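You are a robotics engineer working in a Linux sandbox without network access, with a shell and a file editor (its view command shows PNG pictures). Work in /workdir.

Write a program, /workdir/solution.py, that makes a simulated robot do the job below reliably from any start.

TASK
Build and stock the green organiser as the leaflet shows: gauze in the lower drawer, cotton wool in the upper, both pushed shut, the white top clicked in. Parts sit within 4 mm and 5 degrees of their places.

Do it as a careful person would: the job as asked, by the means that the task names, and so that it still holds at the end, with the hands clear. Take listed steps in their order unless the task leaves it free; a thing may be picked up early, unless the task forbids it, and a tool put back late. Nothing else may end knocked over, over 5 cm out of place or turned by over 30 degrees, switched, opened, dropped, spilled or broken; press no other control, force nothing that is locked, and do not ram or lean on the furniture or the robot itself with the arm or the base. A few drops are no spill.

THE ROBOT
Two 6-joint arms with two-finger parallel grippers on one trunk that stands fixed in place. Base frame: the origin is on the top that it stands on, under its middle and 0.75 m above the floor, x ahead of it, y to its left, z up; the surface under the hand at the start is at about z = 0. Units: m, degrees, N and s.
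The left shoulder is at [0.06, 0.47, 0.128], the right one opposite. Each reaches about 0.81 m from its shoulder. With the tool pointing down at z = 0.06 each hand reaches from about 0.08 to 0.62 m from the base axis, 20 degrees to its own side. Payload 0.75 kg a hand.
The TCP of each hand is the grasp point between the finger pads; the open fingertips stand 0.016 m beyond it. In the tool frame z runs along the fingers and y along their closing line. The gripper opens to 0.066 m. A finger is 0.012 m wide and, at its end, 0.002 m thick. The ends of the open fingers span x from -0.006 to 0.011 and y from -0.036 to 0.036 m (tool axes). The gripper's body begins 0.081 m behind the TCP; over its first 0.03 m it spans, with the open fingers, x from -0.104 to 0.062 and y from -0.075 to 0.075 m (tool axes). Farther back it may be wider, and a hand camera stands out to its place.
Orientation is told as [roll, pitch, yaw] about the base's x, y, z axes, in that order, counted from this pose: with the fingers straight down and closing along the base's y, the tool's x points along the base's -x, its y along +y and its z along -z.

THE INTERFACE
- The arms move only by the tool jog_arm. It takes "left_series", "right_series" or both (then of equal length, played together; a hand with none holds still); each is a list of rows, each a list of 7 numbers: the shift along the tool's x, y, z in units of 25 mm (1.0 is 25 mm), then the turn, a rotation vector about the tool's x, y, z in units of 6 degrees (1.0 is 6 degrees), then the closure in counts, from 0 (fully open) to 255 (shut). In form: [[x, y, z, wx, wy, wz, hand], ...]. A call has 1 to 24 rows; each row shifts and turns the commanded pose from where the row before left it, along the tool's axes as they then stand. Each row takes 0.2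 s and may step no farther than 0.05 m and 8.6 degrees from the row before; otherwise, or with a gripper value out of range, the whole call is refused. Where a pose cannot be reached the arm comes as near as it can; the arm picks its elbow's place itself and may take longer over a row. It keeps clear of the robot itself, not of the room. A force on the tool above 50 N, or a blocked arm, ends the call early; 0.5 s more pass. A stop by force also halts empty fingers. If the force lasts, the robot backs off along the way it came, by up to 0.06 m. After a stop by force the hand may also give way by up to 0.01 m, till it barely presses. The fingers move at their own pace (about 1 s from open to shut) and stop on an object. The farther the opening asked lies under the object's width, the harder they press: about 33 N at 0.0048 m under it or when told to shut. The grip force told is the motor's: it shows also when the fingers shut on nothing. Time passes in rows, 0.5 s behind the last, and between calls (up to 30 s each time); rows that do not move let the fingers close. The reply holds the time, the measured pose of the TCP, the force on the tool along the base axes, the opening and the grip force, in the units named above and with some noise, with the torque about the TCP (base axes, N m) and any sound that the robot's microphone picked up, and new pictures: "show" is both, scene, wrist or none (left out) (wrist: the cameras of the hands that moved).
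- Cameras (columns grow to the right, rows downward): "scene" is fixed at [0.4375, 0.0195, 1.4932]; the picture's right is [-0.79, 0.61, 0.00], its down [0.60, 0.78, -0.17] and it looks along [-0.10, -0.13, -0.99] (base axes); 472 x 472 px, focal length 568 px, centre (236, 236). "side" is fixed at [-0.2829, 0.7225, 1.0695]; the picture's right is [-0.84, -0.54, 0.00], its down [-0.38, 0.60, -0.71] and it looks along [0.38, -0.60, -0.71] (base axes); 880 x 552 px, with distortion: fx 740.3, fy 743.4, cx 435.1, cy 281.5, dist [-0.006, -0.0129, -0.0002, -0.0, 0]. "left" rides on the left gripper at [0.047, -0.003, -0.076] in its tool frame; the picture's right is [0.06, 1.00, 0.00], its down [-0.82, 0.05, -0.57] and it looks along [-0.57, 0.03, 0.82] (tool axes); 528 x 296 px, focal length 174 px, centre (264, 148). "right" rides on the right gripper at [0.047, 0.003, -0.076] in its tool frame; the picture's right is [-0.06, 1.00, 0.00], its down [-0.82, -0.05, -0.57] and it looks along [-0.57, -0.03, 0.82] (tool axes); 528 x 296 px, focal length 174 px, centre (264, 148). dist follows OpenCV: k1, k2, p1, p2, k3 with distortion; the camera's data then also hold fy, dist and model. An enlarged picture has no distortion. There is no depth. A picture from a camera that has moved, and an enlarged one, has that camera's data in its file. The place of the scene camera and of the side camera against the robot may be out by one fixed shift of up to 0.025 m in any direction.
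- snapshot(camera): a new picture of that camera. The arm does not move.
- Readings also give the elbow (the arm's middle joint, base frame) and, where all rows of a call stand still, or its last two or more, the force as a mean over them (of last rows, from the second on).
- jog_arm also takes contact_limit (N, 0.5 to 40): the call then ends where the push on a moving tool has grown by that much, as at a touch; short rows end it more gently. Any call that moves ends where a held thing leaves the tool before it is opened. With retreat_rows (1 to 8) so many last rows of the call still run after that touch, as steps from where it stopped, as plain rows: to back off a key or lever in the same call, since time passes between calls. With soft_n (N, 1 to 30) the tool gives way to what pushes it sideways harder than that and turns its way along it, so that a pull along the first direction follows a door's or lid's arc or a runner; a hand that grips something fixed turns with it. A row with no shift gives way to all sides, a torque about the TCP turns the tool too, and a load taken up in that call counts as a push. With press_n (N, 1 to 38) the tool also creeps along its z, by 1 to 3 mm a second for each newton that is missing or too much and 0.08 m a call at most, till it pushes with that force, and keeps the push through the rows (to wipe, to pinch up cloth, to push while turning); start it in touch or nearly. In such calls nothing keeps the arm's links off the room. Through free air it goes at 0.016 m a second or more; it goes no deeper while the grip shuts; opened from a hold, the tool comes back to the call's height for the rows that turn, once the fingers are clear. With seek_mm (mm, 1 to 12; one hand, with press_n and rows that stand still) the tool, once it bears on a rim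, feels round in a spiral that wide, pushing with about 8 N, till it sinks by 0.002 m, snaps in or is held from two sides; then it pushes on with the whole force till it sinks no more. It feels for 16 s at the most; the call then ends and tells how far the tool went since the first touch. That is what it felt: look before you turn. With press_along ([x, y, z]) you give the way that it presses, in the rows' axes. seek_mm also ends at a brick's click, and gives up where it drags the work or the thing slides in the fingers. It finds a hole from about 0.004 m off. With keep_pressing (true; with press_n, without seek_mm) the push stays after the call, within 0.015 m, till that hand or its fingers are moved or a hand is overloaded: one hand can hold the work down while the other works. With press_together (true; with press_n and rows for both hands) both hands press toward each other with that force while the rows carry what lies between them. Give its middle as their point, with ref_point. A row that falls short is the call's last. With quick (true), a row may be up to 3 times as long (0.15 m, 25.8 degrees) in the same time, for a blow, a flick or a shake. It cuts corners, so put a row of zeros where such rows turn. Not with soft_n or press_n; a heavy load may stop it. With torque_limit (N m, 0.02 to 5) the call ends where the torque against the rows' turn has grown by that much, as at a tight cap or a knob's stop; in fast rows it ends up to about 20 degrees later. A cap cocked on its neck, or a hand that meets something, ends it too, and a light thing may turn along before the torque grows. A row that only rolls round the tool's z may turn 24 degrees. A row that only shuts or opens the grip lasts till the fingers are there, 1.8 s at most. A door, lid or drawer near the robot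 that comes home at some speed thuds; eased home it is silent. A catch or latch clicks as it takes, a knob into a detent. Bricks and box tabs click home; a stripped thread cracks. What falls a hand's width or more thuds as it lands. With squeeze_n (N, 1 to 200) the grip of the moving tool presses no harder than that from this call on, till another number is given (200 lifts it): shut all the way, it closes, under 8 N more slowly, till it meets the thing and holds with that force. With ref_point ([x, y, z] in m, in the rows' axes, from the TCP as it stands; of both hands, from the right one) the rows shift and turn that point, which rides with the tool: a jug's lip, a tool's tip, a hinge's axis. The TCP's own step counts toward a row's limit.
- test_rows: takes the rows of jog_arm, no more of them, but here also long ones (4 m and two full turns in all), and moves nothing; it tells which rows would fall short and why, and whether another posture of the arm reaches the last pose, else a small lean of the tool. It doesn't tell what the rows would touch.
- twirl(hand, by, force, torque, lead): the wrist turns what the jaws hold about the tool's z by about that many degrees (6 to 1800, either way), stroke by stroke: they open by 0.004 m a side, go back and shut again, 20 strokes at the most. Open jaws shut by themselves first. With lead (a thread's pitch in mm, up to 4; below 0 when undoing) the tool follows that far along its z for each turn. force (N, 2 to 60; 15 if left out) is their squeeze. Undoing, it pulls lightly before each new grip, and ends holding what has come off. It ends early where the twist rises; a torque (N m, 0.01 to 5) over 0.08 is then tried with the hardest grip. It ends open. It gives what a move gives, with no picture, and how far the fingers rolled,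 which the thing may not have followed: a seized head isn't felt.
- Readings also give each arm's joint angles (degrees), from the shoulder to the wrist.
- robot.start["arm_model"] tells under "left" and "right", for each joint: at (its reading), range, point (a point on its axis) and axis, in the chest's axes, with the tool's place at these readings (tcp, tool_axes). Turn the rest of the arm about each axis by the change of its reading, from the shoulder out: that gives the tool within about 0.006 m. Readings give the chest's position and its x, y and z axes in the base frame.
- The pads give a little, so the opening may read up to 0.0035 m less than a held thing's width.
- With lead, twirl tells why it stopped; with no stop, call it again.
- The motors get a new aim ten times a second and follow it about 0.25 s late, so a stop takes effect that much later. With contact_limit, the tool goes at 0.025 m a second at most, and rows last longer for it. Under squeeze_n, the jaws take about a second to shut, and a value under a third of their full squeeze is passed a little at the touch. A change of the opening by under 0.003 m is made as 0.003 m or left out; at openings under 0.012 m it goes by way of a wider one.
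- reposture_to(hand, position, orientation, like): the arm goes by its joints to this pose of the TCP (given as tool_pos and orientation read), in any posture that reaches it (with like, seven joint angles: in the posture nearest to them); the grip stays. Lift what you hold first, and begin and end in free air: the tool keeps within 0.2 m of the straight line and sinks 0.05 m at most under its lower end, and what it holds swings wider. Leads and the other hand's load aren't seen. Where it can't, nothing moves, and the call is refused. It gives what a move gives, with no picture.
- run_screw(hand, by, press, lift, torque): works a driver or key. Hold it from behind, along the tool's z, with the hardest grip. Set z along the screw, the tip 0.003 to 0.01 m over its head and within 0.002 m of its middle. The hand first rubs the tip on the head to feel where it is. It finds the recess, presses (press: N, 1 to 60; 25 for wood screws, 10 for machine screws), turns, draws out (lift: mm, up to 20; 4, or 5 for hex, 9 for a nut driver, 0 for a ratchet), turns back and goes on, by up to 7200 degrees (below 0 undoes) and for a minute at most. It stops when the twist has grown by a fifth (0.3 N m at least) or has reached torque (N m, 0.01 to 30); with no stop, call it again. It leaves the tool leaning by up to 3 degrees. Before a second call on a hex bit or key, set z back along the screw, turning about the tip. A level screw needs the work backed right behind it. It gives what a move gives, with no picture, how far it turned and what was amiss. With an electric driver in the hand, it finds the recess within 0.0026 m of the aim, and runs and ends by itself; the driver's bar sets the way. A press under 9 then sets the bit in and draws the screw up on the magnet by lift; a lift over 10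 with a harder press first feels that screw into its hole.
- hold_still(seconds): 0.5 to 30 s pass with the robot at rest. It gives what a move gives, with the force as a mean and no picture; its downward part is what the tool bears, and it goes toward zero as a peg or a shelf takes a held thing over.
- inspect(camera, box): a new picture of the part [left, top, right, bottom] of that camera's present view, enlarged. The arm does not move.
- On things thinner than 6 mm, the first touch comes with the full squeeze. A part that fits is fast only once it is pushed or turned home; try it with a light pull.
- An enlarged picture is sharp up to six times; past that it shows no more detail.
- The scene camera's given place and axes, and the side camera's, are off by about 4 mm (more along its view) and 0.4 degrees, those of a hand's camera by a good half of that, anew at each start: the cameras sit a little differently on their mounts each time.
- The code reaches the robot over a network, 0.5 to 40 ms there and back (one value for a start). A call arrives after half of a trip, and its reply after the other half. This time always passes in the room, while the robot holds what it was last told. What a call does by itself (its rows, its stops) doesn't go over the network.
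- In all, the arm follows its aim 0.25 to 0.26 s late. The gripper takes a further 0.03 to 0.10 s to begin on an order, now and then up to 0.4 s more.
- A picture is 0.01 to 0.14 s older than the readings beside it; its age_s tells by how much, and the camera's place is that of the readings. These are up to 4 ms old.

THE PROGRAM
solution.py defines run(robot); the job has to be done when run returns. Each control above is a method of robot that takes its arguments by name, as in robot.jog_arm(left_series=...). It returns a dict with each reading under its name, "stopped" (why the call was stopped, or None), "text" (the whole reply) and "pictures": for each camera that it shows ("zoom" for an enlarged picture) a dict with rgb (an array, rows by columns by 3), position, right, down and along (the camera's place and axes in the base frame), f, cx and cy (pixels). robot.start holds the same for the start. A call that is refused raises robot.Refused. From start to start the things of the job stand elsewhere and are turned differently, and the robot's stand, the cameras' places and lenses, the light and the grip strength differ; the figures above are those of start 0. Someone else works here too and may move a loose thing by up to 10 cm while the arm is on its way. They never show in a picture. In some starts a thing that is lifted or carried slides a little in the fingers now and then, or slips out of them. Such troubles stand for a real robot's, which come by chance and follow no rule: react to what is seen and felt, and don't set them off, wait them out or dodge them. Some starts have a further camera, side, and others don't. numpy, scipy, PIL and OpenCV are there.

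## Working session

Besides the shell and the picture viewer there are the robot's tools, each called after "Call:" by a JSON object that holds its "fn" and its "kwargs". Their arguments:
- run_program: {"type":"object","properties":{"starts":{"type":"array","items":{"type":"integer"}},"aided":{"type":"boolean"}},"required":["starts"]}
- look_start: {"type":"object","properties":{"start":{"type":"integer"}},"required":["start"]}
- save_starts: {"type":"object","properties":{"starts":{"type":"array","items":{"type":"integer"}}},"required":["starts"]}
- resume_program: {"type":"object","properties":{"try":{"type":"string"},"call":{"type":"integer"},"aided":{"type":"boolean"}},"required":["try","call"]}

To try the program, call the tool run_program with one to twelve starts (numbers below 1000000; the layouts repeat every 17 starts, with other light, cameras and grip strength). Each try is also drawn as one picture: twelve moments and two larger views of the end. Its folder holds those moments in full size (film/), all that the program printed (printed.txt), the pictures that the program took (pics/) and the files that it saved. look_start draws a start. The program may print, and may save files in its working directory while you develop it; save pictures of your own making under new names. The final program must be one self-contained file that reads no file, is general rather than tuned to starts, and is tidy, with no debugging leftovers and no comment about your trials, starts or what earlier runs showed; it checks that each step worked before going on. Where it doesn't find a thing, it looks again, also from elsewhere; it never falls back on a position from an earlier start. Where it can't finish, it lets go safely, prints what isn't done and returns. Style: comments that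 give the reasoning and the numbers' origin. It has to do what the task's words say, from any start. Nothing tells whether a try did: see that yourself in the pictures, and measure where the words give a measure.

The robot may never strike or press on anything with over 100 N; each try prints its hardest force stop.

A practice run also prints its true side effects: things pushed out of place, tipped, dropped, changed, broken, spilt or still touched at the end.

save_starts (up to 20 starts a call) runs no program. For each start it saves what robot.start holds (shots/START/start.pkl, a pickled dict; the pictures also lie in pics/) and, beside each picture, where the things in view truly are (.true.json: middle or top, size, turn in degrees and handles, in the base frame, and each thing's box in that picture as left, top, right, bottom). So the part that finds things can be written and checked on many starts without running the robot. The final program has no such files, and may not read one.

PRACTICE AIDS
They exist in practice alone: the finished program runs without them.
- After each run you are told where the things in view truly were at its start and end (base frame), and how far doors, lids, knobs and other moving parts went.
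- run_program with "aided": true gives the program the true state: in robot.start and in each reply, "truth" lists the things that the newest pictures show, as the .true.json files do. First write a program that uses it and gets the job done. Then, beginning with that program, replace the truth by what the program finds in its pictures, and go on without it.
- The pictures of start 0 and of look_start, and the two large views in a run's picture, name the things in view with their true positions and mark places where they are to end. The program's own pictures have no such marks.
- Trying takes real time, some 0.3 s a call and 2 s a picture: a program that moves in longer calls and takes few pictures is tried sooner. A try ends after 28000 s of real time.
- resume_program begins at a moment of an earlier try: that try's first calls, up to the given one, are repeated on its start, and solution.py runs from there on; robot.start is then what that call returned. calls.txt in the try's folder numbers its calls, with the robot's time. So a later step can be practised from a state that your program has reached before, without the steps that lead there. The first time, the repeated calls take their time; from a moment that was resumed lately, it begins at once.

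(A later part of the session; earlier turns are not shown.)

```bash
cd /workdir && cat src/i_watch.py src/k_survey.py
```

```text
# --------------------------------------------------------------------------------------
# Looking closely
# --------------------------------------------------------------------------------------

def vantage(arm, things, points, gauge, slants, screens, reserved=()):
    """Brings an arm's camera to where the things' edges tell most about the places of the points."""
    lens, obstacles = arm.bench.lenses[arm.name], arm.bench.bodies() + list(reserved)
    postures = [arm.joints]
    for distances, angles in (((0.19, 0.3), slants), ((0.22, 0.42), slants), ((0.2, 0.42), (10, 70))):
        if len(postures) < 30:
            more = arm.viewpoints(points.mean(0), distances, angles, 1500)[:250]
            postures += list(more[arm.is_free(more, obstacles, Hand())][:50])

    def cost(q):
        tool = arm.chain.tool(q)
        view = lens.but(camera=tool @ arm.mount, screens=[*screens, *things, Body(fingers(66), tool, 3 * MM)])
        variance = 0.0
        for thing in things:
            seen = view.without(thing).edges(thing.shape, thing.pose, thing.scale)
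            weight, motion = edge_motion(view, thing.shape, thing.pose, thing.scale, *seen)
            covariance = inverse((motion.T * weight) @ motion * 4 + inverse(doubt(5, 3, 0.003)))[:6, :6]
            for point in points:
                rates = gauge.T @ adjoint(pose(-point) @ thing.pose)[:3]
                variance += np.trace(rates @ covariance @ rates.T)
        return math.log(variance) / 2 + 0.3 * arm.strain(q) + 0.4 * math.sqrt(sweep(q, arm.joints))

    postures = sorted(postures, key=cost)[:10]
    if not reserved:
        arm.other.give_way(arm.bodies(postures[0], Hand(), 10 * MM))
    arm.travel_to_any(postures, reserved)
    arm.set_opening(FULL_OPENING)


def tell_ends(arm, view, drawer):
    """A drawer's ends differ only by the knob, which may hide behind the far one. In doubt, that end is looked at."""
    for tries_left in (2, 1, 0):
        other, best = sorted((locate(view, drawer.placed(drawer.pose @ T), doubt(1, 0.5)) for T in HALF_TURNS), key=lambda fit: fit.evidence)
        drawer.pose = best.pose
        if best.evidence > other.evidence + 10 or not tries_left:
            return
        before_knob = (drawer.pose @ drawer.at(0, -250, 150))[:3, 3]
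        postures = arm.viewpoints(drawer.centre, (0.2, 0.34), (10, 60), 1500)
        with suppress(Setback):
            arm.travel_to_any(sorted(postures, key=lambda q: norm((arm.chain.tool(q) @ arm.mount)[:3, 3] - before_knob)))
        view = arm.bench.look(arm, drawer.corners, 25 * MM)
        drawer.pose = locate(view, drawer, doubt(3, 1), 30).pose


def examine(bench, thing, T):
    """Tells whether a lost thing is at about that pose, and if so notes it exactly, tilt included."""
    shell, guess = bench.shell, thing.placed(T)
    arm, inside = bench.free_arm(guess.centre), bench.in_shell(guess) and shell in bench.things
    try:
        vantage(arm, [guess], guess.corners, np.eye(3), (15, 45), bench.things + bench.fixtures)
    except Setback:
        return False
    view = bench.look(arm, guess.corners, 25 * MM)
    if inside:
        relative = inverse(shell.pose) @ T
        bench.move_shell(locate(view, shell, doubt(3, 0.6), 30).pose)
        guess.pose = shell.pose @ relative
    covariance = doubt((10, 10, 5), (0.3, 0.3, 6) if thing is shell else (5, 5, 6), about=thing.solids.middle)
    either_way = thing.shape is DRAWER and not inside
    guesses = [guess.placed(guess.pose @ turned) for turned in HALF_TURNS[:1 + either_way]]
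    fit = max((locate(view, guess, covariance, 50, guess.yawed(6, 6), (0.96, 1, 1.04)) for guess in guesses), key=lambda fit: fit.evidence)
    if inside:   # there few of its edges show, so the expected pose gets the benefit of the doubt
        near = locate(view, guess, doubt(2, 1, about=thing.solids.middle))
        fit = fit if fit.beats(near) or near.match < 0.4 else near
    guess.pose, in_full_view = fit.pose, thing.shape in LIKENESS and not inside
    if fit.match < 0.4 or fit.support < 25 or in_full_view and fit.weakest_match(thing.shape) < 0.47:
        return False
    if either_way:
        tell_ends(arm, view, guess)
    if thing is shell:
        bench.move_shell(guess.pose)
    thing.pose = guess.pose
    bench.lost.remove(thing)
    bench.things.append(thing)
    return True


class Watch:
    """Measures a thing against the shell while an arm puts it in. The other arm's camera sees both from
    the side. Poses are kept as the working arm has them; what the two arms differ by is found as well."""

    def __init__(self, job, place, postures, points, gauge):
        """The view is chosen for the thing at `place` and the arm in the first of its postures."""
        arm, thing = job.arm, job.thing
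        self.bench, self.arm, self.thing, self.play = job.bench, arm, thing, job.play
        self.site, self.error = pose(apply(place, points).mean(0)), np.eye(4)
        self.faint = False        # whether few of the thing's edges are expected to show
        vantage(arm.other, [thing.placed(place), self.bench.shell], apply(place, points), gauge, job.slants,
                self.bench.bodies(but=thing) + arm.bodies(postures[0]), arm.bodies([arm.joints, *postures], arm.hand, 15 * MM))

    def doubts(self, body):
        """How far off a body is as a rule, how far if it has been pushed or has slid, and variants for that case."""
        arm = self.arm
        if body is self.bench.shell:
            return doubt((3, 3, 2), (0.4, 0.4, 1.2))[:6, :6], doubt((20, 20, 0), (0, 0, 5))[:6, :6], body.yawed(9, 3)
        if body is not arm.hand.load:
            usual, jump = (doubt(*spread, about=body.solids.middle)[:6, :6] for spread in self.play)
            return usual, jump, body.yawed(10, 5)
        carry = adjoint(inverse(arm.hand.grip))   # between the pads it can slide and swivel, but hardly anything else
        usual, jump = (carry @ doubt(*spread)[:6, :6] @ carry.T for spread in (((3, 1, 3), (2, 3, 1.5)), ((10, 0, 10), (2, 15, 0))))
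        return usual, jump, swivelled(body.pose, arm.tool[:3, 3], arm.tool[:3, 1], range(-55, 56, 5))

    def attempt(self, body, views, spread, *search):
        """Returns a body's fit, the steps that it calls for (of the shell, the thing and the error) and their covariance."""
        rates = np.vstack([np.eye(7, 6) @ np.hstack([
            adjoint(inverse(body.pose) @ self.bench.shell.pose) * (body not in self.bench.loose), np.eye(6) * (body is self.thing),
            -adjoint(inverse(body.pose) @ self.site) * by_other_arm]) for by_other_arm in (1, 0)])
        # The models' sizes are good to 0.2 mm, but the outline of glass is vague.
        growth = 0.02 if body.shape is BOTTLE else 0.2 * MM / norm(body.solids.high - body.solids.low)
        expected = rates @ spread @ rates.T + np.kron(np.eye(2), doubt(0.2, 0.1, growth, body.solids.middle))
        fit, part = triangulate(views, body, expected, *search)
        gain = spread @ rates[part].T @ inverse(expected[part, part])
        return fit, (gain @ fit.drift).reshape(3, 6), spread - gain @ (expected[part, part] - fit.covariance) @ gain.T

    def is_credible(self, body, fit):
        if body is self.bench.shell:   # it is large and shows plenty of edges
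            return fit.evidence > 45 and fit.weakest_match(SHELL) > 0.5
        return fit.is_sound or self.faint and fit.evidence > 5

    def measure(self, shell_only=False):
        bench, arm, thing, shell = self.bench, self.arm, self.thing, self.bench.shell
        spread = block_diag(self.doubts(shell)[0], self.doubts(thing)[0], doubt(3, 0.8)[:6, :6])
        for body in [shell] if shell_only else [shell, thing]:
            views = [bench.look(eye, body.corners, 25 * MM) for eye in (arm.other, arm)]
            views[0].camera = self.error @ views[0].camera
            _, jump, variants = self.doubts(body)
            wider = spread + block_diag(jump * (body is shell), jump * (body is thing), 0 * jump)
            fit, steps, spread = self.attempt(body, views, spread)
            if fit.match < 0.7 and fit.evidence < 200:
                far = self.attempt(body, views, wider, 60, variants, (0.95, 1, 1.05))
                if far[0].is_sound and far[0].beats(fit):
                    fit, steps, spread = far
            if not self.is_credible(body, fit):
                bench.lose(body)
                raise Setback(f"the {body.name} is not where it should be")
            bench.move_shell(shell.pose @ small(steps[0]))
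            thing.pose = thing.pose @ small(steps[1])
            self.error = self.site @ small(steps[2]) @ inverse(self.site) @ self.error
        if arm.hand.load and not shell_only:
            arm.hand.grip = inverse(arm.tool) @ thing.pose


# --------------------------------------------------------------------------------------
# Finding things
# --------------------------------------------------------------------------------------

NEARBY = grid((-6 * MM, 6 * MM), (-6 * MM, 6 * MM), 2 * MM)


class Overview:
    """A whole picture, as maps that speak for (above 0) or against an edge or a colour.
    They say nothing where a known body hides the given height."""

    PAD = 300

    def __init__(self, view, height):
        self.view, self.colours = view, colour_maps(view)
        cells = np.dstack(np.meshgrid(*(np.arange(1.5, side, 4) for side in view.size)))
        self.clear = cv2.resize(view.shows(view.at_height(cells, height), 0).astype(np.float32), tuple(view.size))
        edges = (edge_maps(view, 1.6) / 0.4).clip(0, 1)   # so that a pale thing's edges count as much as any
        maps = (np.dstack([edges, *self.colours.values()]) - 0.5) * self.clear[..., None]
        self.maps = np.pad(np.moveaxis(maps, -1, 0).copy(), [(0, 0)] + [(self.PAD, self.PAD)] * 2)
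        self.wide = view.but(centre=view.centre + self.PAD, size=view.size + 2 * self.PAD, screens=[])

    def slide(self, thing, T, shifts):
        """The thing's best likeness (-1 to 1) at any of the shifts from a pose, and the pose that has it."""
        def some(index, count):
            return index[::len(index) // count + 1]

        def agreement(pixels, channels):
            cells = pixels.round().astype(int) @ strides + channels * self.maps[0].size
            return self.maps.take(slides[:, None] + cells, mode="clip").sum(1) / max(len(cells), 1)

        shape, wide = thing.shape, self.wide
        middle, strides = thing.placed(T).centre, (1, wide.size[0])
        slides = (wide.pixels(middle + shifts) - wide.pixels(middle)).round().astype(int) @ strides
        index, pixels, normals = wide.edges(shape, T, thing.scale)
        sharp = some(np.flatnonzero(shape.weight[index] > 0.5), 150)
        colours = [agreement(some(spots, 60), 8 + list(self.colours).index(name)) for name, spots in wide.skin(shape, T, thing.scale)] or [0]
        likeness = agreement(pixels[sharp], direction_of(normals[sharp])) + (np.mean(colours, 0) + np.min(colours, 0)) / 2
        return likeness.max(), pose(shifts[likeness.argmax()]) @ T

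    def best(self, thing, poses, shifts):
        return max((self.slide(thing, T, shifts) for T in poses), key=lambda item: item[0])

    def spot(self, thing, table):
        """The likeliest few poses of a thing that rests anywhere on the table, with their likeness."""
        view, shape = self.view, thing.shape
        height = view.camera[2, 3] - table
        size = round(norm(shape.high - shape.low) * view.f / height)
        hint = np.min([ndimage.maximum_filter(ndimage.uniform_filter(self.colours[name] * self.clear, 5), size // 2)
                       for name in set(shape.colours) & set(self.colours)], axis=0)
        places = grid(*WORK_AREA, 6 * MM) + (table + BOARD * MM / 2) * EZ
        places = places[view.but(screens=[]).shows(places)]
        places = places[sample(hint, view.pixels(places + shape.middle[2] * EZ)) > 0.4]
        patches = places[:, :2] // (height / 5) @ (1, 100)   # within a patch the shape looks much the same
        found = []
        for patch, rest in itertools.product(np.unique(patches), RESTS[shape]):
            anchor = places[patches == patch].mean(0)
            count = math.ceil(np.ptp(apply(rest, shape.corners)[:, :2], axis=0).max() / (9 * MM))   # misses no corner by over 7 mm
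            found += [self.slide(thing, level(*anchor, k * math.pi / count) @ scaled(rest, thing.scale), places[patches == patch] - anchor)
                      for k in range(2 * count)]
        chosen = []
        for _, T in sorted(found, key=lambda item: -item[0]):
            if len(chosen) < 10 and all(np.abs(thing.placed(T).corners - other.corners).max() > 40 * MM for other in chosen):
                chosen.append(thing.placed(T))
        return sorted((self.best(thing, other.yawed(4, 2), NEARBY) for other in chosen), key=lambda item: -item[0])[:3]


def find_workplace(bench, view, berth):
    """Finds the leaflet, which stands ahead and to the right, and then the mat and the shelf on its two sides."""
    def find(thing, ahead, aside, turns):
        around = grid((-ahead, ahead), (-aside, aside), 4 * MM)
        thing.pose = Overview(view, bench.table).best(thing, thing.yawed(turns, 1), around)[1]
        thing.pose = locate(view, thing, doubt((12, 12, 1), (0.2, 0.2, 2), about=thing.solids.middle), 12, thing.yawed(4, 1)).pose
        view.screens.append(Body(thing.solids, thing.pose))
        return thing

    leaflet = find(Thing("leaflet", LEAFLET, shift(0.55, -0.25, bench.table), 1.0, berth), 0.2, 0.2, 18)
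    bench.furnish(find(Thing("workplace", WORKPLACE, leaflet.pose @ shift(-0.363, -0.183), 1.0), 0.02, 0.044, 4).pose, leaflet)


def sight_shell(bench):
    """Takes the shell to be where the scene camera sees it, which may be 25 mm out."""
    clear_view(bench)
    bench.things = []
    shell = bench.shell
    for _, T in Overview(bench.look(None), bench.table).spot(shell, bench.table):
        view = bench.look(None, shell.placed(T).corners, 30 * MM)
        fit = max((locate(view, Thing(shell.name, SHELL, T, scale), doubt((10, 10, 1), (0.3, 0.3, 3), 0.02), 20)
                   for scale in np.arange(0.96, 1.21, 0.03)), key=lambda fit: fit.evidence)
        if fit.match > 0.5:
            shell.resize(fit.pose, fit.scale)
            return bench.things.append(shell)
    raise Setback("the shell is not in sight")


def get_bearings(bench):
    """Finds the shell and the furniture, and by how much the arms and all cameras are out."""
    shell, lens = bench.shell, bench.lenses["scene"]
    find_workplace(bench, bench.look(None), 10 * MM)
    for _ in range(4):
        try:
            sight_shell(bench)
            before = lens.pixels(shell.corners)
            calibrate(bench)
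            clear_view(bench)
        except Setback as setback:
            print(setback)
            continue
        seen = shell.placed(locate(bench.look(None, shell.corners, 40 * MM), shell, doubt(15, 0.6), 60, depths=(0.98, 1, 1.02)).pose)
        if np.abs(lens.pixels(seen.corners) - before).max() < 2:   # else it has been moved meanwhile
            lens.camera, bench.shell_origin = pose(shell.centre - seen.centre) @ lens.camera, shell.pose
            return find_workplace(bench, bench.look(None).but(screens=sum((arm.bodies() for arm in bench.arms), [shell])), 5 * MM)
    raise Setback("the arms and cameras could not be calibrated on the shell")


def clear_view(bench):
    """Swings each arm to where it hides the least of the table from the scene camera."""
    places = grid((0.15, 0.65), (-0.6, 0.45), 30 * MM)
    for arm in bench.arms:
        def cost(q):
            return 0.02 * sweep(q, arm.joints) - bench.lenses["scene"].but(screens=arm.bodies(q)).shows(places).mean()

        arm.travel_to_any(sorted([arm.joints, *arm.stations(500)], key=cost))


def outlooks(bench):
    """Whole pictures of the table: from the scene camera, then from the hands at one place after another."""
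    clear_view(bench)
    yield bench.look(None)
    for target in ((0.45, -0.48), (0.45, 0.3), (0.55, -0.1), (0.22, -0.35), (0.2, 0.2), (0.2, -0.05)):
        target = np.array([*target, bench.table])
        arm = bench.free_arm(target)
        postures = sorted(arm.viewpoints(target, (0.3, 0.42), (0, 50)), key=lambda q: -arm.chain.tool(q)[2, 3])
        with suppress(Setback):
            arm.travel_to_any(postures)
            arm.set_opening(FULL_OPENING)
            yield bench.look(arm)


def search(bench):
    """Looks for the lost things. What looks like one from afar is examined from near by."""
    bench.unseen = [Body(ANYWHERE, pose())]
    for strictness in (1.0, 0.6, 0.4):
        for view in outlooks(bench):
            for thing in list(bench.lost):
                # Others may lie in the shell or on the rack, but the shell must not be taken for a drawer.
                overview = Overview(view, bench.table + (1 if thing.shape is DRAWER else 14) * MM)
                for likeness, T in overview.spot(thing, bench.table):
                    if likeness > strictness * LIKENESS.get(thing.shape, 0.55) and examine(bench, thing, T):
                        view.screens.append(thing)
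                        break
            if not bench.lost:
                return


def roll_call(bench):
    """Sees whether all things are still where they were, and finds those that are not."""
    bench.call("hold_still", seconds=1.0)   # fingers that have lost a thing take that long to shut
    view = bench.look(None)
    for thing in (bench.shell, *bench.loose):
        if thing in bench.things and thing.shape in LIKENESS and not bench.holds(thing):
            overview = Overview(view.without(thing), thing.centre[2])
            shown = overview.view.shows(apply(thing.pose, thing.shape.skin * thing.scale)).mean()
            if shown > 0.5 and overview.slide(thing, thing.pose, NEARBY)[0] < 0.6 * shown * LIKENESS[thing.shape]:
                thing.haunts = [thing.pose]
                bench.lose(thing)
    try:
        for thing in list(bench.lost):
            any(examine(bench, thing, T) for T in thing.haunts if norm((thing.placed(T).centre - thing.centre)[:2]) < 0.1)
        if bench.lost:
            search(bench)
    finally:
        bench.unseen = []


def unpack(bench, rack):
    """Replaces the rack by its dividers, and notes the boards, which low fingers and drawers must keep off."""
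    view = bench.look(None)
    places = grid(*WORK_AREA, 4 * MM) + (bench.table + BOARD * MM / 2) * EZ
    wood = sample(ndimage.minimum_filter(colour_maps(view)["wood"], 3), view.pixels(places)) > 0.8
    places = places[wood & view.shows(places) & (rack.solids.distance(apply(inverse(rack.pose), places)) > 20 * MM)]
    places = places[np.linalg.norm(places - np.median(places, axis=0), axis=1) < 0.25]
    pegs = [box((-d.length / 2, d.length / 2), (-8, 8), (0, 12.5)) + (*d.racked, BOARD) for d in DIVIDERS]
    bench.boards = [Body(Solids([rack.solids.corner_sets[0], *np.multiply(pegs, MM * rack.scale)]), rack.pose)]
    if len(places) > 100:
        outline = cv2.boxPoints(cv2.minAreaRect(places[:, :2].astype(np.float32)))
        bench.boards.append(Body(Solids([prism(outline, (0, BOARD * MM * rack.scale))]), shift(z=bench.table)))
    dividers = [Thing(d.name, d.shape, rack.pose @ rack.at(*d.racked, BOARD), rack.scale) for d in DIVIDERS]
    bench.things = [thing for thing in bench.things if thing is not rack] + dividers
    return dividers
```

```bash
cd /workdir && cat src/m_jobs.py
```

```text
# --------------------------------------------------------------------------------------
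# Taking a thing and putting it in its place
# --------------------------------------------------------------------------------------

LIFT = shift(z=26 * MM)          # clears the boards and the rack's pegs
SHUT_TIPS = box((-6 * MM, 6 * MM), (-2.4 * MM, 2.4 * MM), (TIP,))
AWKWARD = 10                     # a plan that costs more strains the arm or the grip
FINGER_POINTS = box((-0.02, 0.02), (-0.02, 0.02), (0,))


def rate(arm, costs, tools, stages, enough=40):
    """Adds to each option's cost the strain and the tightness of its row of tool poses; infinite if it won't do.
    A stage is a slice of the rows, with the hand and the obstacles that it has to clear there.
    The options are tried in the order of their promise, till enough good ones are found."""
    rated = np.full(len(costs), np.inf)
    if not len(costs):
        return rated
    q = arm.chain.joints(np.array(tools))
    promise = costs + arm.strain(q).max(1)
    promise[np.abs(np.diff(q, axis=1)).max((1, 2)) > 60 * DEG] = np.inf
    order = np.argsort(promise)[:np.isfinite(promise).sum()]
    for first in range(0, len(order), 30):
        if np.isfinite(rated).sum() < enough:
            batch = order[first:first + 30]
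            rated[batch] = promise[batch]
            for part, hand, obstacles in stages:
                if len(batch):
                    room = arm.clearance(q[batch, part].reshape(-1, 6), hand, obstacles).reshape(len(batch), -1).min(1)
                    rated[batch] += np.where(room < 0.8 * MM, np.inf, 2 * (1 - room / FREE) ** 2)
                    batch = batch[np.isfinite(rated[batch])]
    return rated


def cheapest(options, limit=np.inf):
    """The rest of the option whose first item, its cost, is least."""
    cost, *rest = min(options, key=lambda option: option[0], default=[np.inf])
    if cost >= limit:
        raise Setback("no arm can get there")
    return rest


def let_go(arm):
    """Takes a held thing back to where it was picked up. With no way there, it is lowered onto what is under it."""
    thing, (lifted, gripped) = arm.hand.load, arm.hand.source @ inverse(arm.hand.grip)
    try:
        q = arm.chain.joints(lifted)
        arm.travel(*cheapest([(arm.strain(q), q)]))
        arm.steer(lifted, FINGER_POINTS, np.eye(3) / MM)
    except Setback:
        gripped = shift(z=gripped[2, 3] - arm.tool[2, 3]) @ arm.tool
    down = arm.line(arm.tool, gripped, 2 * MM)
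    free = (arm.strain(down) < np.inf) & (arm.clearance(down, arm.hand, arm.bench.fixtures[1:] + arm.bench.things) > 0)
    if free[0]:
        arm.glide(arm.chain.tool(down[free.cumprod().sum() - 1]), speed=0.02, in_air=False, may_stop=False)
    arm.back_out(arm.hand.opening + 14 * MM)
    thing.haunts = [thing.pose]
    arm.bench.lose(thing)


class Job:
    """Subclasses give the grasps and the ways. A way is a row of the thing's poses in the shell:
    in free air, hovering just before it enters, at the entrance, and on to where it is let go."""

    opening, release = 28 * MM, 16 * MM   # of the fingers, to take the thing and to let it go
    squeeze = 200                         # N; 200 is no limit
    thin = True                           # whether it is held by a thin wall
    stirred = True                        # whether it is stirred if it snags
    lean = 1                              # degrees by which it may stand askew before it is taken
    turns = HALF_TURNS                    # that leave the thing as it is
    slants = (30, 58)                     # of the watching camera, in degrees from straight down
    allowed = (0.6, 0.6, 1.5)             # mm along the shell's axes by which the thing may miss before it enters
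    play = ((3, 2), (9, 6))               # mm and degrees by which it settles when let go: as a rule, and at worst
    tolerance = (3.5, 3.5, 3.5)           # mm by which it may seem off when it is home; the cameras err by up to 3

    def __init__(self, bench, thing):
        self.bench, self.shell, self.thing = bench, bench.shell, thing
        self.arm = self.grasp = self.way = self.watch = None
        self.shell_corners = self.grip = None   # as they were when the way was chosen
        self.cramped = False              # whether the thing lies under the shelf or nearly so
        self.wary = thing.shape in LIKENESS   # of faint ends; those of a divider are too small to tell anything
        self.failed = []                  # grasps that have been tried in vain
        self.errands = 0                  # moves that have been made to prepare this job

    # ---- planning

    def pinches(self, edge, depth, yaw=0, cost=0.0, tilts=range(-60, 61, 10), leans=(0,)):
        """Costs and tool poses (thing's frame) with the fingertips `depth` beyond a point of its upper edge.
        A tilt keeps the pads flat on the thing; a lean does not."""
        return [(cost + (tilt / 50) ** 2 + (lean / 7) ** 2, self.thing.at(*edge) @ turn(EZ, yaw * DEG) @ turn(EX, lean * DEG)
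                 @ turn(EY, tilt * DEG) @ DOWN @ flip @ shift(z=depth - TIP)) for tilt in tilts for lean in leans for flip in HALF_TURNS]

    def settled(self, grasp):
        """A thin wall turns till it lies flat between the pads."""
        closing = grasp[:3, 1]
        return pose(grasp[:3, 3], rot(np.cross(closing, closing.round())) @ grasp[:3, :3]) if self.thin else grasp

    def leading_points(self):
        """The corners of what enters first (thing's frame)."""
        low, high = self.thing.solids.low, self.thing.solids.high
        return box((low[0], high[0]), (low[1], high[1]), (0, min(high[2], 25 * MM)))

    def taking(self, arm, grasp):
        tool = self.thing.pose @ grasp
        depth = self.shell.corners[:, 2].max() - self.thing.corners[:, 2].min() if self.bench.in_shell(self.thing) else 0
        # Under the shelf the elbow has no room to rise, so there the thing is lifted slantwise, the way the hand came.
        lift = shift(*tool[:2, 2] * BACK[2, 3] * self.cramped, max(LIFT[2, 3], depth + 10 * MM))
        return [arm.chain.eased(tool @ BACK), tool, arm.chain.eased(lift @ tool)]

    def putting(self, arm, grasp, way):
        above = shift(z=max(0, self.shell.solids.high[2] + 18 * MM - way[0][2, 3])) @ way[0]
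        tools = self.shell.pose @ np.array([above, *way]) @ grasp
        return [*map(arm.chain.eased, tools[:2]), *tools[2:], arm.chain.eased(tools[-1] @ BACK)]

    def misgiving(self, grasp):
        """What speaks against a grasp as the thing lies. The pads should close along a level line, or they would
        tip it; near the shelf, the hand should come from the open side; and what has failed may fail again."""
        tool = inverse(self.bench.workplace) @ self.thing.pose @ grasp
        return 10 * tool[2, 1] ** 2 + 4 * (0.8 + tool[1, 2]) * self.cramped + sum(4 * (grasp[:3, 2] @ other[:3, 2] > 0.9) for other in self.failed)

    def open_ways(self, obstacles):
        near = [body for body in self.bench.around_shell if body in obstacles]
        return [(cost, np.array(way) @ symmetry) for cost, way in self.ways()
                if not any(meet(body, self.thing.placed(self.shell.pose @ T)) for body in near for T in way) for symmetry in self.turns]

    def options(self, arm, grasps, ways, obstacles):
        pairs = [(cost + more, grasp, way) for cost, grasp in grasps if cost < np.inf for more, way in ways]
        costs = rate(arm, [pair[0] for pair in pairs], [self.putting(arm, self.settled(grasp), way) for _, grasp, way in pairs],
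                     [(slice(None), Hand(self.release), obstacles)], 80)
        return [(cost, arm, *pair[1:]) for cost, pair in zip(costs, pairs)]

    def plan(self, limit=np.inf, ignored=()):
        """Chooses the arm, the grasp and the way. Returns the bodies that they will fill."""
        bench, thing = self.bench, self.thing
        table, *obstacles = [body for body in bench.bodies(but=thing) if body not in ignored]
        ways = self.open_ways(obstacles)
        self.cramped = apply(inverse(bench.workplace), thing.centre)[1] < 60 * MM and thing.shape in HANDLING
        costs, grasps = zip(*[(cost + self.misgiving(grasp), grasp) for cost, grasp in self.grasps()])
        options = []
        for arm in bench.arms:
            rated = rate(arm, costs, [self.taking(arm, grasp) for grasp in grasps],
                         [(slice(2), Hand(self.opening), [table, thing, *bench.boards]),
                          (slice(3), Hand(self.opening), [body for body in obstacles if body not in bench.boards])], 150)
            options += self.options(arm, zip(rated, grasps), ways, [table, *obstacles])
        self.arm, self.grasp, self.way = cheapest(options, limit)
        postures = self.arm.chain.joints(np.array(self.taking(self.arm, self.grasp) + self.putting(self.arm, self.settled(self.grasp), self.way)))
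        return self.arm.bodies(postures, Hand(self.opening)) + [thing.placed(self.shell.pose @ T) for T in self.way]

    def try_plan(self, limit=np.inf, ignored=()):
        with suppress(Setback):
            return self.plan(limit, ignored)
        return []

    def prepare(self):
        """Plans, or returns an errand that has to come first: to move what is in the way,
        to bring the thing to where both arms reach it, or to shift the shell."""
        bench, thing = self.bench, self.thing
        if self.try_plan(AWKWARD):
            return None
        others = [other for other in bench.loose if other is not thing and other.shape in HANDLING]
        needed = self.try_plan(AWKWARD, others)
        errands = [SetAside(HANDLING[other.shape](bench, other), needed) for other in others if any(meet(other, body) for body in needed)]
        if not needed and thing.shape in HANDLING and self.open_ways(bench.fixtures + bench.boards):
            errands = [SetAside(self, [])]
        shifts = [ShiftShell(self, [] if needed else others), *(ShiftShell(errand, []) for errand in errands)]
        for errand in errands + shifts if self.errands < 3 else shifts[:1] + errands:
            if errand.try_plan():
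                self.errands += 1
                return errand
        self.plan()
        return None

    # ---- taking

    def sight(self, reach):
        thing = self.thing
        view = self.bench.look(self.arm, thing.corners, 15 * MM)
        leaning = swivelled(thing.pose, thing.centre, thing.pose[:3, 0], range(-2 * self.lean, 2 * self.lean + 1, 2))
        fit = locate(view, thing, doubt((4, 4, 2), (self.lean, 1, 2), about=thing.solids.middle), reach, leaning)
        # Shade may also hide its ends, so they raise a doubt only once.
        if fit.match < 0.35 or reach and self.wary and fit.weakest_match(thing.shape) < 0.52:
            self.wary = False
            self.bench.lose(thing)
            raise Setback(f"the {thing.name} is not where it was")
        thing.pose = fit.pose

    def take(self):
        arm, thing = self.arm, self.thing
        thing.haunts = [thing.pose]
        self.failed.append(self.grasp)
        above = [arm.chain.eased(thing.pose @ self.grasp @ shift(z=-back)) for back in (0.11, 0.085, 0.06, 0.035, 0)]
        above = arm.chain.joints(np.array(above))
        arm.other.give_way(arm.bodies(above, Hand(), 25 * MM))
        free = arm.is_free(above, arm.obstacles(), Hand()) & (arm.strain(above) < np.inf)
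        if free[:3].any():
            arm.travel(above[free.argmax()])
            arm.set_opening(FULL_OPENING)
        else:
            arm.set_opening(self.opening)
            arm.travel(above[3])
        self.sight(30)
        arm.set_opening(self.opening)
        arm.glide(self.taking(arm, self.grasp)[0], speed=0.1)
        self.sight(0)
        before, goal, lifted = self.taking(arm, self.grasp)
        arm.steer(before, FINGER_POINTS, goal[:3, :3] / (3 * MM, 1.5 * MM, 5 * MM))
        with arm.venture():
            arm.glide(goal)
            arm.steer(goal, FINGER_POINTS, goal[:3, :3] / (2 * MM, 1 * MM, 1.5 * MM))
            arm.set_opening(0, squeeze_n=self.squeeze)
            if not (EMPTY < arm.hand.opening < 4.5 * MM if self.thin else arm.hand.opening > 14 * MM):
                arm.set_opening(self.opening)
                raise Setback(f"the fingers did not shut on the {thing.name} alone")
        # The pads centre and square the thing; what the hand missed by in their plane stays.
        miss = numbers(inverse(goal) @ arm.tool) * (1, 0, 1, 0, 1, 0)
        arm.hand.load, arm.hand.grip = thing, inverse(self.settled(self.grasp) @ small(miss))
        lifted = lifted @ inverse(goal) @ arm.tool
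        arm.hand.source = [lifted, arm.tool] @ arm.hand.grip
        arm.glide(lifted, speed=0.04)
        self.failed.pop()

    # ---- putting

    def tool_for(self, place):
        return self.shell.pose @ place @ inverse(self.arm.hand.grip)

    def misses(self, place, points=None):
        """By how much points of the thing (else the leading ones) miss a place, along the shell's axes."""
        points = self.leading_points() if points is None else points
        return apply(inverse(self.shell.pose) @ self.thing.pose, points) - apply(place, points)

    @property
    def gauge(self):
        return self.shell.pose[:3, :3] / self.allowed / MM

    def measure(self, shell_only=False):
        self.watch.measure(shell_only)
        if np.abs(self.shell.corners - self.shell_corners).max() > 18 * MM:
            raise Setback("the shell has moved")
        if self.bench.holds(self.thing) and gap(self.grip, self.arm.hand.grip)[1] > 15 * DEG:
            raise Setback("it has swivelled in the fingers")

    def bring_over(self):
        """Chooses the way anew for the grip as it is, and takes the thing to above it. Returns the way's postures."""
        arm, obstacles = self.arm, self.bench.bodies(but=self.thing)
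        actual, planned = inverse(arm.hand.grip), self.settled(self.grasp)
        # The plan has some room to spare, so it still holds for a grip that is close to the planned one.
        close = all(np.less(gap(actual, planned), (5 * MM, 5 * DEG)))
        try:
            _, grasp, self.way = cheapest(self.options(arm, [(0, actual), (AWKWARD, planned)][:1 + close], self.open_ways(obstacles), obstacles))
        except Setback:
            self.failed.append(self.grasp)
            let_go(arm)
            raise
        postures = arm.chain.joints(np.array(self.putting(arm, grasp, self.way)))
        arm.other.give_way(arm.bodies(postures, arm.hand, 15 * MM))
        arm.travel(postures[0])
        return postures

    def carry(self):
        arm, postures = self.arm, self.bring_over()
        self.shell_corners, self.grip, self.thing.haunts = self.shell.corners, arm.hand.grip, [self.shell.pose @ self.home]
        self.watch = Watch(self, self.shell.pose @ self.way[2], [postures[3], *postures], self.leading_points(), self.gauge)
        if sweep(*postures[:2]) > 10 * MM:
            self.measure(shell_only=True)
            arm.glide(arm.chain.eased(self.tool_for(self.way[0])), speed=0.1)
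        self.measure()
        arm.steer(arm.chain.eased(self.tool_for(self.way[0])), apply(arm.hand.grip, self.leading_points()), np.eye(3) / (6 * MM))

    def steer_to(self, place, slack=1):
        self.arm.steer(self.tool_for(place), apply(self.arm.hand.grip, self.leading_points()), self.gauge / slack)

    def hover(self, place):
        """Brings the thing to a place in free air, as the cameras see it."""
        for slack in (3, 1, 1):
            if np.abs(self.misses(place)).max() > 3 * MM:
                self.steer_to(place, slack)
                self.measure()
        self.steer_to(place)

    def advance(self, places):
        """Goes through the poses and tells whether the thing has got that far."""
        onward = unit(places[-1][:3, 3] - self.way[1][:3, 3]).round()
        stirs = [shift(2 * MM * math.cos(k * math.pi / 2), 2 * MM * math.sin(k * math.pi / 2)) @ places[-1] for k in range(7)]
        for path in (places, [*stirs, places[-1]])[:1 + self.stirred]:
            self.arm.glide(*map(self.tool_for, path), speed=0.02, in_air=False)
            self.measure()
            misses = self.misses(places[-1])
            if (np.abs(misses - np.outer((misses @ onward).clip(0), onward)) < np.maximum(self.tolerance, 3.5) * MM).all():
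                return True
        return False

    def enter(self, *steps):
        for _ in range(4):
            self.hover(self.way[1])
            before = self.arm.tool
            with self.arm.venture():
                if all(self.advance(places) for places in steps):
                    return
            self.arm.glide(before, speed=0.03, in_air=False)
            self.measure()
        raise Setback(f"the {self.thing.name} does not go in")

    def leave(self, place):
        self.arm.glide(self.tool_for(place), speed=0.04, in_air=False)
        self.arm.back_out(self.release)

    def reach_for(self, point, stroke, lean):
        """Brings shut fingertips before a point (mm) of the thing, to push it by a stroke (shell's frame).
        The fingers had best point along `lean`. Returns the tool's pose at the touch."""
        bench, thing, axes = self.bench, self.thing, self.shell.pose[:3, :3]
        along, options = unit(axes @ stroke), []

        def tools(hand):
            touch = pose((thing.pose @ thing.at(*point))[:3, 3]) @ hand
            return [LIFT @ pose(-15 * MM * along) @ touch, pose(-8 * MM * along) @ touch, touch, pose(axes @ stroke) @ touch]

        costs, hands = [], []
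        for tilt, bearing, spin in itertools.product(range(4, 61, 8), range(0, 360, 20), range(0, 360, 45)):
            hand = turn(EZ, bearing * DEG) @ turn(EX, tilt * DEG) @ DOWN @ turn(EZ, spin * DEG)
            tips, aslant = apply(hand, SHUT_TIPS), math.acos(hand[:3, 2] @ unit(axes @ lean))
            if aslant < 45 * DEG and hand[:3, 2] @ along > 0.4:
                costs.append((aslant / (35 * DEG)) ** 2)
                hands.append(pose(-tips[tips @ along > (tips @ along).max() - 1 * MM].mean(0)) @ hand)
        stages = [(slice(4), Hand(0), bench.bodies(but=thing)), (slice(2), Hand(0), [thing])]
        for arm in bench.arms:
            options += zip(rate(arm, costs, [tools(hand) for hand in hands], stages), itertools.repeat(arm), hands)
        self.arm, hand = arm, _ = cheapest(options)
        postures = arm.chain.joints(np.array(tools(hand)))
        arm.other.give_way(arm.bodies(postures, Hand(0), 10 * MM))
        arm.set_opening(0, squeeze_n=200)
        if arm.hand.opening > EMPTY:
            arm.back_out(self.release)
            raise Setback("something was still between the fingers")
        arm.travel(postures[0])
        self.shell_corners = self.shell.corners
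        self.watch = Watch(self, self.shell.pose @ self.home, [postures[2], *postures], thing.solids.bounds, np.eye(3))
        self.measure()
        _, before, touch, _ = tools(hand)
        arm.glide(before)
        arm.steer(before, [TIP * EZ], np.eye(3) / (2 * MM))
        return touch

    # ---- the whole

    def offset(self):
        """How far the thing's corners lie from home at most, along each of the shell's axes (mm)."""
        return min((np.abs(self.misses(self.home @ T, self.thing.solids.bounds)).max(0) for T in self.turns), key=norm) / MM

    def is_home(self):
        return (self.offset() < self.tolerance).all()

    def needs_push(self):
        return False

    def do(self):
        bench, in_doubt, setbacks = self.bench, True, []
        for _ in range(20):
            try:
                if in_doubt:
                    roll_call(bench)
                in_doubt = False
                if self.thing in bench.lost or self.shell in bench.lost:
                    break
                if bench.holds(self.thing):
                    self.put()
                elif self.is_home():
                    return
                elif self.needs_push():
                    self.push()
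                elif errand := self.prepare():
                    errand.do()
                else:
                    self.take()
            except Setback as setback:
                print(f"{self.thing.name}: {setback}")
                in_doubt = True
                setbacks.append(str(setback))
                if setbacks.count(str(setback)) > 3:
                    break
        raise Setback(f"the {self.thing.name} could not be {'found' if self.thing in bench.lost else 'put in its place'}")
```

```bash
cd /workdir && cat src/n_parts.py
```

```text
# --------------------------------------------------------------------------------------
# How each kind of part is handled
# --------------------------------------------------------------------------------------

class DividerJob(Job):
    lean = 3                              # it sits loosely between the pegs
    play = (((0.8, 2, 3), (2, 1, 1)), ((0, 6, 9), (6, 1, 4)))   # lengthwise the walls leave it no room

    def __init__(self, bench, thing, divider):
        super().__init__(bench, thing)
        self.divider = divider
        self.home = self.place(FLOOR)
        # Beside its grooves, it would stand over 5 mm off.
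        self.allowed, self.tolerance = ((0.6, 1.2, 1.2), (6, 3.5, 3.5)) if divider.grooves else ((1.2, 0.5, 1.2), (3.5, 6, 3.5))

    def grasps(self):
        # The fingers are some 22 mm wide where they cross the edge, and must keep off the grooves.
        spots = {0: (-8, 0, 8), 1: (-34, -22, 22, 34), 2: (-46, 0, 46)}[len(self.divider.grooves)]
        return [grasp for x in spots for depth, cost in ((20 * MM, 0), (14 * MM, 0.4))
                for grasp in self.pinches((x, 0, self.divider.height), depth, 0, cost + abs(x) / 80, range(-48, 49, 6), (-8, -4, 0, 4, 8))]

    def place(self, z, toward_wall=0.0):
        x, y, yaw = self.divider.seat
        return self.shell.at(*((x, y) + np.array(self.divider.wall) * toward_wall), z) @ turn(EZ, yaw * DEG)

    def ways(self):
        edge, place = self.divider.edge, self.place
        return [(0, [place(RIM + 18 if any(self.divider.wall) else edge + 30, -8), place(edge + 4, -2.5), place(edge + 2.5, 1),
                     place(edge - 7, 0.8), place(self.divider.mouth - 10), place(FLOOR)])]

    def put(self):
        self.carry()
        way = self.way
        self.enter(*([way[2:4], way[4:5]] if self.divider.grooves else [way[2:5]]))
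        self.leave(way[5])
        self.measure()


class DrawerJob(Job):
    opening, release = 32 * MM, 22 * MM
    stirred = False                       # it would only push the shell away
    turns = (np.eye(4),)
    slants = (45, 72)
    allowed = (0.6, 1.5, 0.8)
    play = (((0.6, 3, 0.7), (1, 0.3, 0.5)), ((0, 25, 0), 0))   # in its slot it can only slide
    tolerance = (6, 3, 6)

    def __init__(self, bench, thing, sill=FLOOR):
        super().__init__(bench, thing)
        self.sill = sill
        self.home = self.place(2 * DRAWER_Y, 0)

    def grasps(self):
        return [grasp for side in (-1, 1) for y in (-50, -35, -20, -5)
                for grasp in self.pinches((side * (DRAWER_X - 0.95), y, DRAWER_Z), 24 * MM, 90, abs(y) / 100, leans=(-12, -6, 0, 6, 12))]

    def leading_points(self):
        return box((-DRAWER_X, DRAWER_X), (DRAWER_Y - 30, DRAWER_Y), (0, DRAWER_Z)) * MM * self.thing.scale

    def place(self, depth, rise):
        """The drawer with its back end `depth` inside the shell."""
        return self.shell.at(BAY_X, -76 - DRAWER_Y + depth, self.sill + rise)

    def ways(self):
        # The slot is only 3 to 4 mm higher than the drawer. Coming in on a downward slope, it slips
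        # in even if it first meets the slot's lintel. The upper one stays up only with its middle well in.
        entry = [self.place(-14, 26), self.place(-3.5, 3.9), self.place(7, 0.2), self.place(11, -1)]
        return [((100 - depth) / 200, entry + [self.place(y, 0) for y in np.linspace(25, depth, 5)])
                for depth in ((50, 70, 90) if self.sill == FLOOR else (90, 100))]

    def put(self):
        self.carry()
        self.enter(self.way[2:4], self.way[5:6])
        self.leave(self.way[-1])
        self.measure()

    def needs_push(self):
        """Is its back end in the slot?"""
        return (np.abs(self.misses(self.home).mean(0)) < np.array([12, 2 * DRAWER_Y - 10, 12]) * MM * self.thing.scale).all()

    def push(self):
        def rest():
            return -self.misses(self.home)[:, 1].mean()

        touch = self.reach_for((0, -DRAWER_Y - 12, 21), EY * max(rest(), MM), EY - EZ)
        along = self.shell.pose[:3, 1]
        # The arm is soft and the shell light: 4 mm more press it shut and shift the shell by next to nothing.
        shut = pose(along * (rest() + 4 * MM)) @ touch
        self.arm.glide(shut, speed=0.03, in_air=False)
        self.thing.pose, self.watch.faint = self.shell.pose @ self.home, True   # flush and green on green
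        self.arm.glide(pose(-20 * MM * along) @ shut, LIFT @ pose(-30 * MM * along) @ shut, in_air=False)
        self.measure()


class StockJob(Job):
    opening, thin = FULL_OPENING, False
    squeeze = 5                           # cartons and soft things are marked from about 7 N on
    slants = (15, 50)
    allowed = (1.0, 2.0, 2.5)
    tolerance = (24, 40, 16)              # anywhere on the drawer's floor

    def __init__(self, bench, thing, sill=FLOOR):
        super().__init__(bench, thing)
        self.release = 2 * thing.solids.high[0] + 5 * MM
        self.home = self.shell.at(BAY_X, -1.3, sill + 1.8)

    def grasps(self):
        height = self.thing.shape.high[2] / MM
        return [grasp for y in range(-30, 31, 10) for part, cost in ((0.42, 0), (0.56, 2))
                for grasp in self.pinches((0, y, part * height), 0, 90, cost + abs(y) / 20, leans=(-12, -6, 0, 6, 12))]

    def ways(self):
        return [((z - 60) / 8, [self.shell.at(BAY_X, -1.3, height) for height in (RIM + 18, RIM + 4, RIM - 10, z)]) for z in range(60, 84, 3)]

    def measure(self, shell_only=False):
        # It is the fingers that must fit between the ledges. The thing has room to spare, and loses its shape in the grip.
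        super().measure(self.bench.holds(self.thing))

    def put(self):
        self.carry()
        self.hover(self.way[1])
        self.leave(self.way[-1])
        self.arm.set_opening(FULL_OPENING)
        self.thing.pose = self.shell.pose @ self.home
        self.measure()


class BottleJob(Job):
    opening, release, thin = 54 * MM, 46 * MM, False
    turns = [turn(EZ, angle * DEG) for angle in range(0, 360, 30)]
    allowed = (0.8, 0.8, 2.0)
    play = (((3, 3, 0.7), 0.4), ((9, 9, 0), (3, 3, 0)))   # it stands on the floor

    def __init__(self, bench, thing):
        super().__init__(bench, thing)
        self.home = self.shell.at((TRAY_X + PLATE + TRAY_RIGHT) / 2, BACK_ROW, FLOOR)

    def grasps(self):
        """By the cap; a lying bottle also by its body, though only to stand it up."""
        if self.thing.pose[2, 2] > 0.7:
            return [grasp for yaw in range(0, 180, 30) for grasp in self.pinches((0, 0, 102), 9 * MM, yaw, 0, range(-75, 76, 15))]
        up = math.atan2(self.thing.pose[2, 1], self.thing.pose[2, 0]) / DEG
        return [(cost / 4, grasp) for aside in (-20, -10, 0, 10, 20) for z in (12, 35, 60)
                for cost, grasp in self.pinches((0, 0, z), 7 * MM, up + aside, abs(z - 45) / 10, range(30, 151, 6), range(-24, 25, 12))]

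    def leading_points(self):
        return np.outer((0, 0.7), EZ * self.thing.solids.high)

    def ways(self):
        return [(0, [self.shell.at(z=z) @ self.home for z in (RIM + 18, 72, 48, 11, 3.5)])]

    def put(self):
        self.carry()
        self.enter(self.way[2:4])
        self.hover(self.way[4])   # any further move would add to the error, so it is let go just above the floor
        self.arm.back_out(self.release)
        self.thing.pose = self.shell.pose @ shift(*self.misses(self.home).mean(0)[:2]) @ self.home
        self.measure()

    def is_home(self):
        """Nothing holds it in its place, so part of the 4 mm is left for the cameras' error."""
        foot, cap = self.misses(self.home, np.outer((0, 1), EZ * self.thing.solids.high)) / MM
        return norm(foot[:2] + cap[:2]) / 2 < 2.4 and norm(cap - foot) < 8 and abs(foot[2]) < 5


class TopJob(Job):
    opening = 20 * MM
    slants = (40, 65)
    play = (((1, 1, 2), (1.5, 1.5, 0.7)), (6, 6))
    tolerance = (5, 5, 4)

    def __init__(self, bench, thing):
        super().__init__(bench, thing)
        self.home, self.presses = self.shell.at(BAY_X, 0, LEDGE), 0

    def grasps(self):
        """By the rib or by a wall. A tilted fingertip dips in with its corner, so it need not go as deep."""
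        spots = [(x, 0, 0) for x in (-22, 0, 22)]
        spots += [(side * (TOP_X - 1.25), y, 90) for side in (-1, 1) for y in (-54, -46, -22, 22, 46, 54)]
        spots += [(x, side * (TOP_Y - 1.25), 0) for side in (-1, 1) for x in (-22, 0, 22)]
        return [grasp for x, y, yaw in spots for depth, tilts in ((10, range(-42, 43, 7)), (4, (-60, -56, -52, -47, 47, 52, 56, 60)))
                for grasp in self.pinches((x, y, TOP_Z), depth * MM * self.thing.scale, yaw, math.hypot(x, y) / 50, tilts, range(-18, 19, 6))]

    def ways(self):
        return [(0, [self.shell.at(BAY_X, 0, z) for z in (RIM + 18, RIM + 3.5, RIM - 5)])]

    def put(self):
        self.presses, self.bench.sounds = 0, ""
        self.carry()
        self.enter(self.way[2:])
        self.leave(self.way[2])
        self.measure()

    @property
    def clicked(self):
        return self.presses > 0 and "snap" in self.bench.sounds

    def is_home(self):
        """It sinks too little to be seen when it clicks. If no click is heard, two rounds of pressing are all that can be done."""
        return self.clicked or self.presses > 1 and super().is_home()

    def needs_push(self):
        return (self.offset() < (5, 5, 8)).all() and self.presses < 3

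    def push(self):
        touch = self.reach_for((0, 20 * (-1) ** self.presses, 3), -5 * MM * EZ, -EZ)
        arm = self.arm
        self.presses += 1
        with arm.venture():
            arm.glide(shift(z=-3 * MM) @ touch, speed=0.02, in_air=False)
            for newtons in (14, 24, 34, 42):   # a push fit takes up to 28 N, and the joints' friction some more
                if not self.clicked:
                    arm.press(-newtons * EZ)
        if not self.clicked:
            print("top: no click was heard")
        arm.glide(shift(z=45 * MM) @ touch, in_air=False)
        self.measure()


class Errand(Job):
    """A move that only prepares a job."""

    turns, done = (np.eye(4),), False

    def prepare(self):
        self.plan()

    def is_home(self):
        return self.done


class SetAside(Errand):
    """Puts a job's thing down on the table between the arms, out of the needed space."""

    def __init__(self, job, needed):
        super().__init__(job.bench, job.thing)
        self.grasps, self.opening, self.release, self.squeeze = job.grasps, job.opening, job.opening, job.squeeze
        self.thin, self.needed = job.thin, needed

    def ways(self):
        bench, thing = self.bench, self.thing
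        keep_off = bench.bodies(but=thing)[1:] + self.needed
        spots = sorted(itertools.product(np.arange(0.06, 0.3, 0.02), np.arange(-0.3, 0.1, 0.02)), key=lambda xy: math.dist(xy, (0.18, -0.05)))
        ways = [(2, self.way)] if bench.holds(thing) else []
        for cost, rest in enumerate(RESTS[thing.shape]):
            places = (level(x, y, bench.table, bench.random.uniform(-math.pi, math.pi)) @ scaled(rest, thing.scale)
                      for x, y in spots for _ in range(3))
            free = (T for T in places if not any(meet(thing.placed(T), body, 30 * MM) for body in keep_off))
            ways += [(4 * cost, inverse(self.shell.pose) @ [LIFT @ T, T]) for T in itertools.islice(free, 24)]
        return ways

    def put(self):
        self.bring_over()
        self.arm.glide(self.arm.chain.eased(self.tool_for(self.way[0])), speed=0.1)
        self.leave(self.way[1])
        self.done = True


class ShiftShell(Errand):
    """Drags the shell by a wall, so that a job can be planned once the ignored things are gone."""

    opening = 20 * MM

    def __init__(self, job, ignored):
        super().__init__(job.bench, job.shell)
        self.job, self.ignored, self.start = job, ignored, None

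    def grasps(self):
        """By the front wall or else by a tall one, away from the grooves."""
        spots = [(-6, -INSIDE_Y - 1.3, FRONT, 0), (TRAY_X, -INSIDE_Y - 1.3, FRONT, 0), (TRAY_LEFT - 1.25, -2, RIM, 90), (8, INSIDE_Y + 1.3, RIM, 0)]
        return [grasp for x, y, z, yaw in spots for grasp in self.pinches((x, y, z), (7 if yaw else 18) * MM, yaw, (abs(x) + z) / 40)]

    def taking(self, arm, grasp):
        tool = self.shell.pose @ grasp
        return [arm.chain.eased(tool @ BACK), tool, tool]

    def putting(self, arm, grasp, way):
        return self.taking(arm, way[0] @ grasp)

    def is_clear(self, goal):
        """Does the shell get there without nearing anything that is close to it?"""
        path = np.array([between(self.shell.pose, goal, part) for part in np.linspace(0, 1, 9)])
        gaps = (body.solids.gaps(self.shell.solids, inverse(body.pose) @ path, 5 * MM) for body in self.bench.around_shell)
        return all(gap.min() > min(gap[0], 5 * MM) - 1 * MM for gap in gaps)

    def helps(self, goal):
        here = self.shell.pose
        self.bench.move_shell(goal)
        planned = self.job.try_plan(AWKWARD - 2, self.ignored)   # it will not end just there
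        self.bench.move_shell(here)
        return bool(planned)

    @cached_property
    def goals(self):
        """A few places that help, as near as can be to where the shell stood at first."""
        for radius in (0, 25, 40, 70, 100):
            goals = [pose(step * MM) @ self.bench.shell_origin for step in ring(radius, 0, 12 if radius else 1)]
            goals = [goal for goal in goals if gap(goal, self.shell.pose)[0] > 12 * MM and self.is_clear(goal) and self.helps(goal)]
            if goals:
                return goals
        return []

    def ways(self):
        self.start = self.shell.pose
        return [(20 * np.mean([gap(goal, other)[0] for other in self.goals]), [inverse(self.start) @ goal]) for goal in self.goals]

    def open_ways(self, obstacles):
        return self.ways()

    def put(self):
        bench, shell = self.bench, self.shell
        self.leave(self.way[0])
        shell.pose = self.start
        bench.move_shell(self.start @ self.way[0])
        self.done = True
        bench.lose(shell)
        roll_call(bench)


HANDLING = {DRAWER: DrawerJob, GAUZE: StockJob, COTTON: StockJob, BOTTLE: BottleJob, TOP: TopJob}
```

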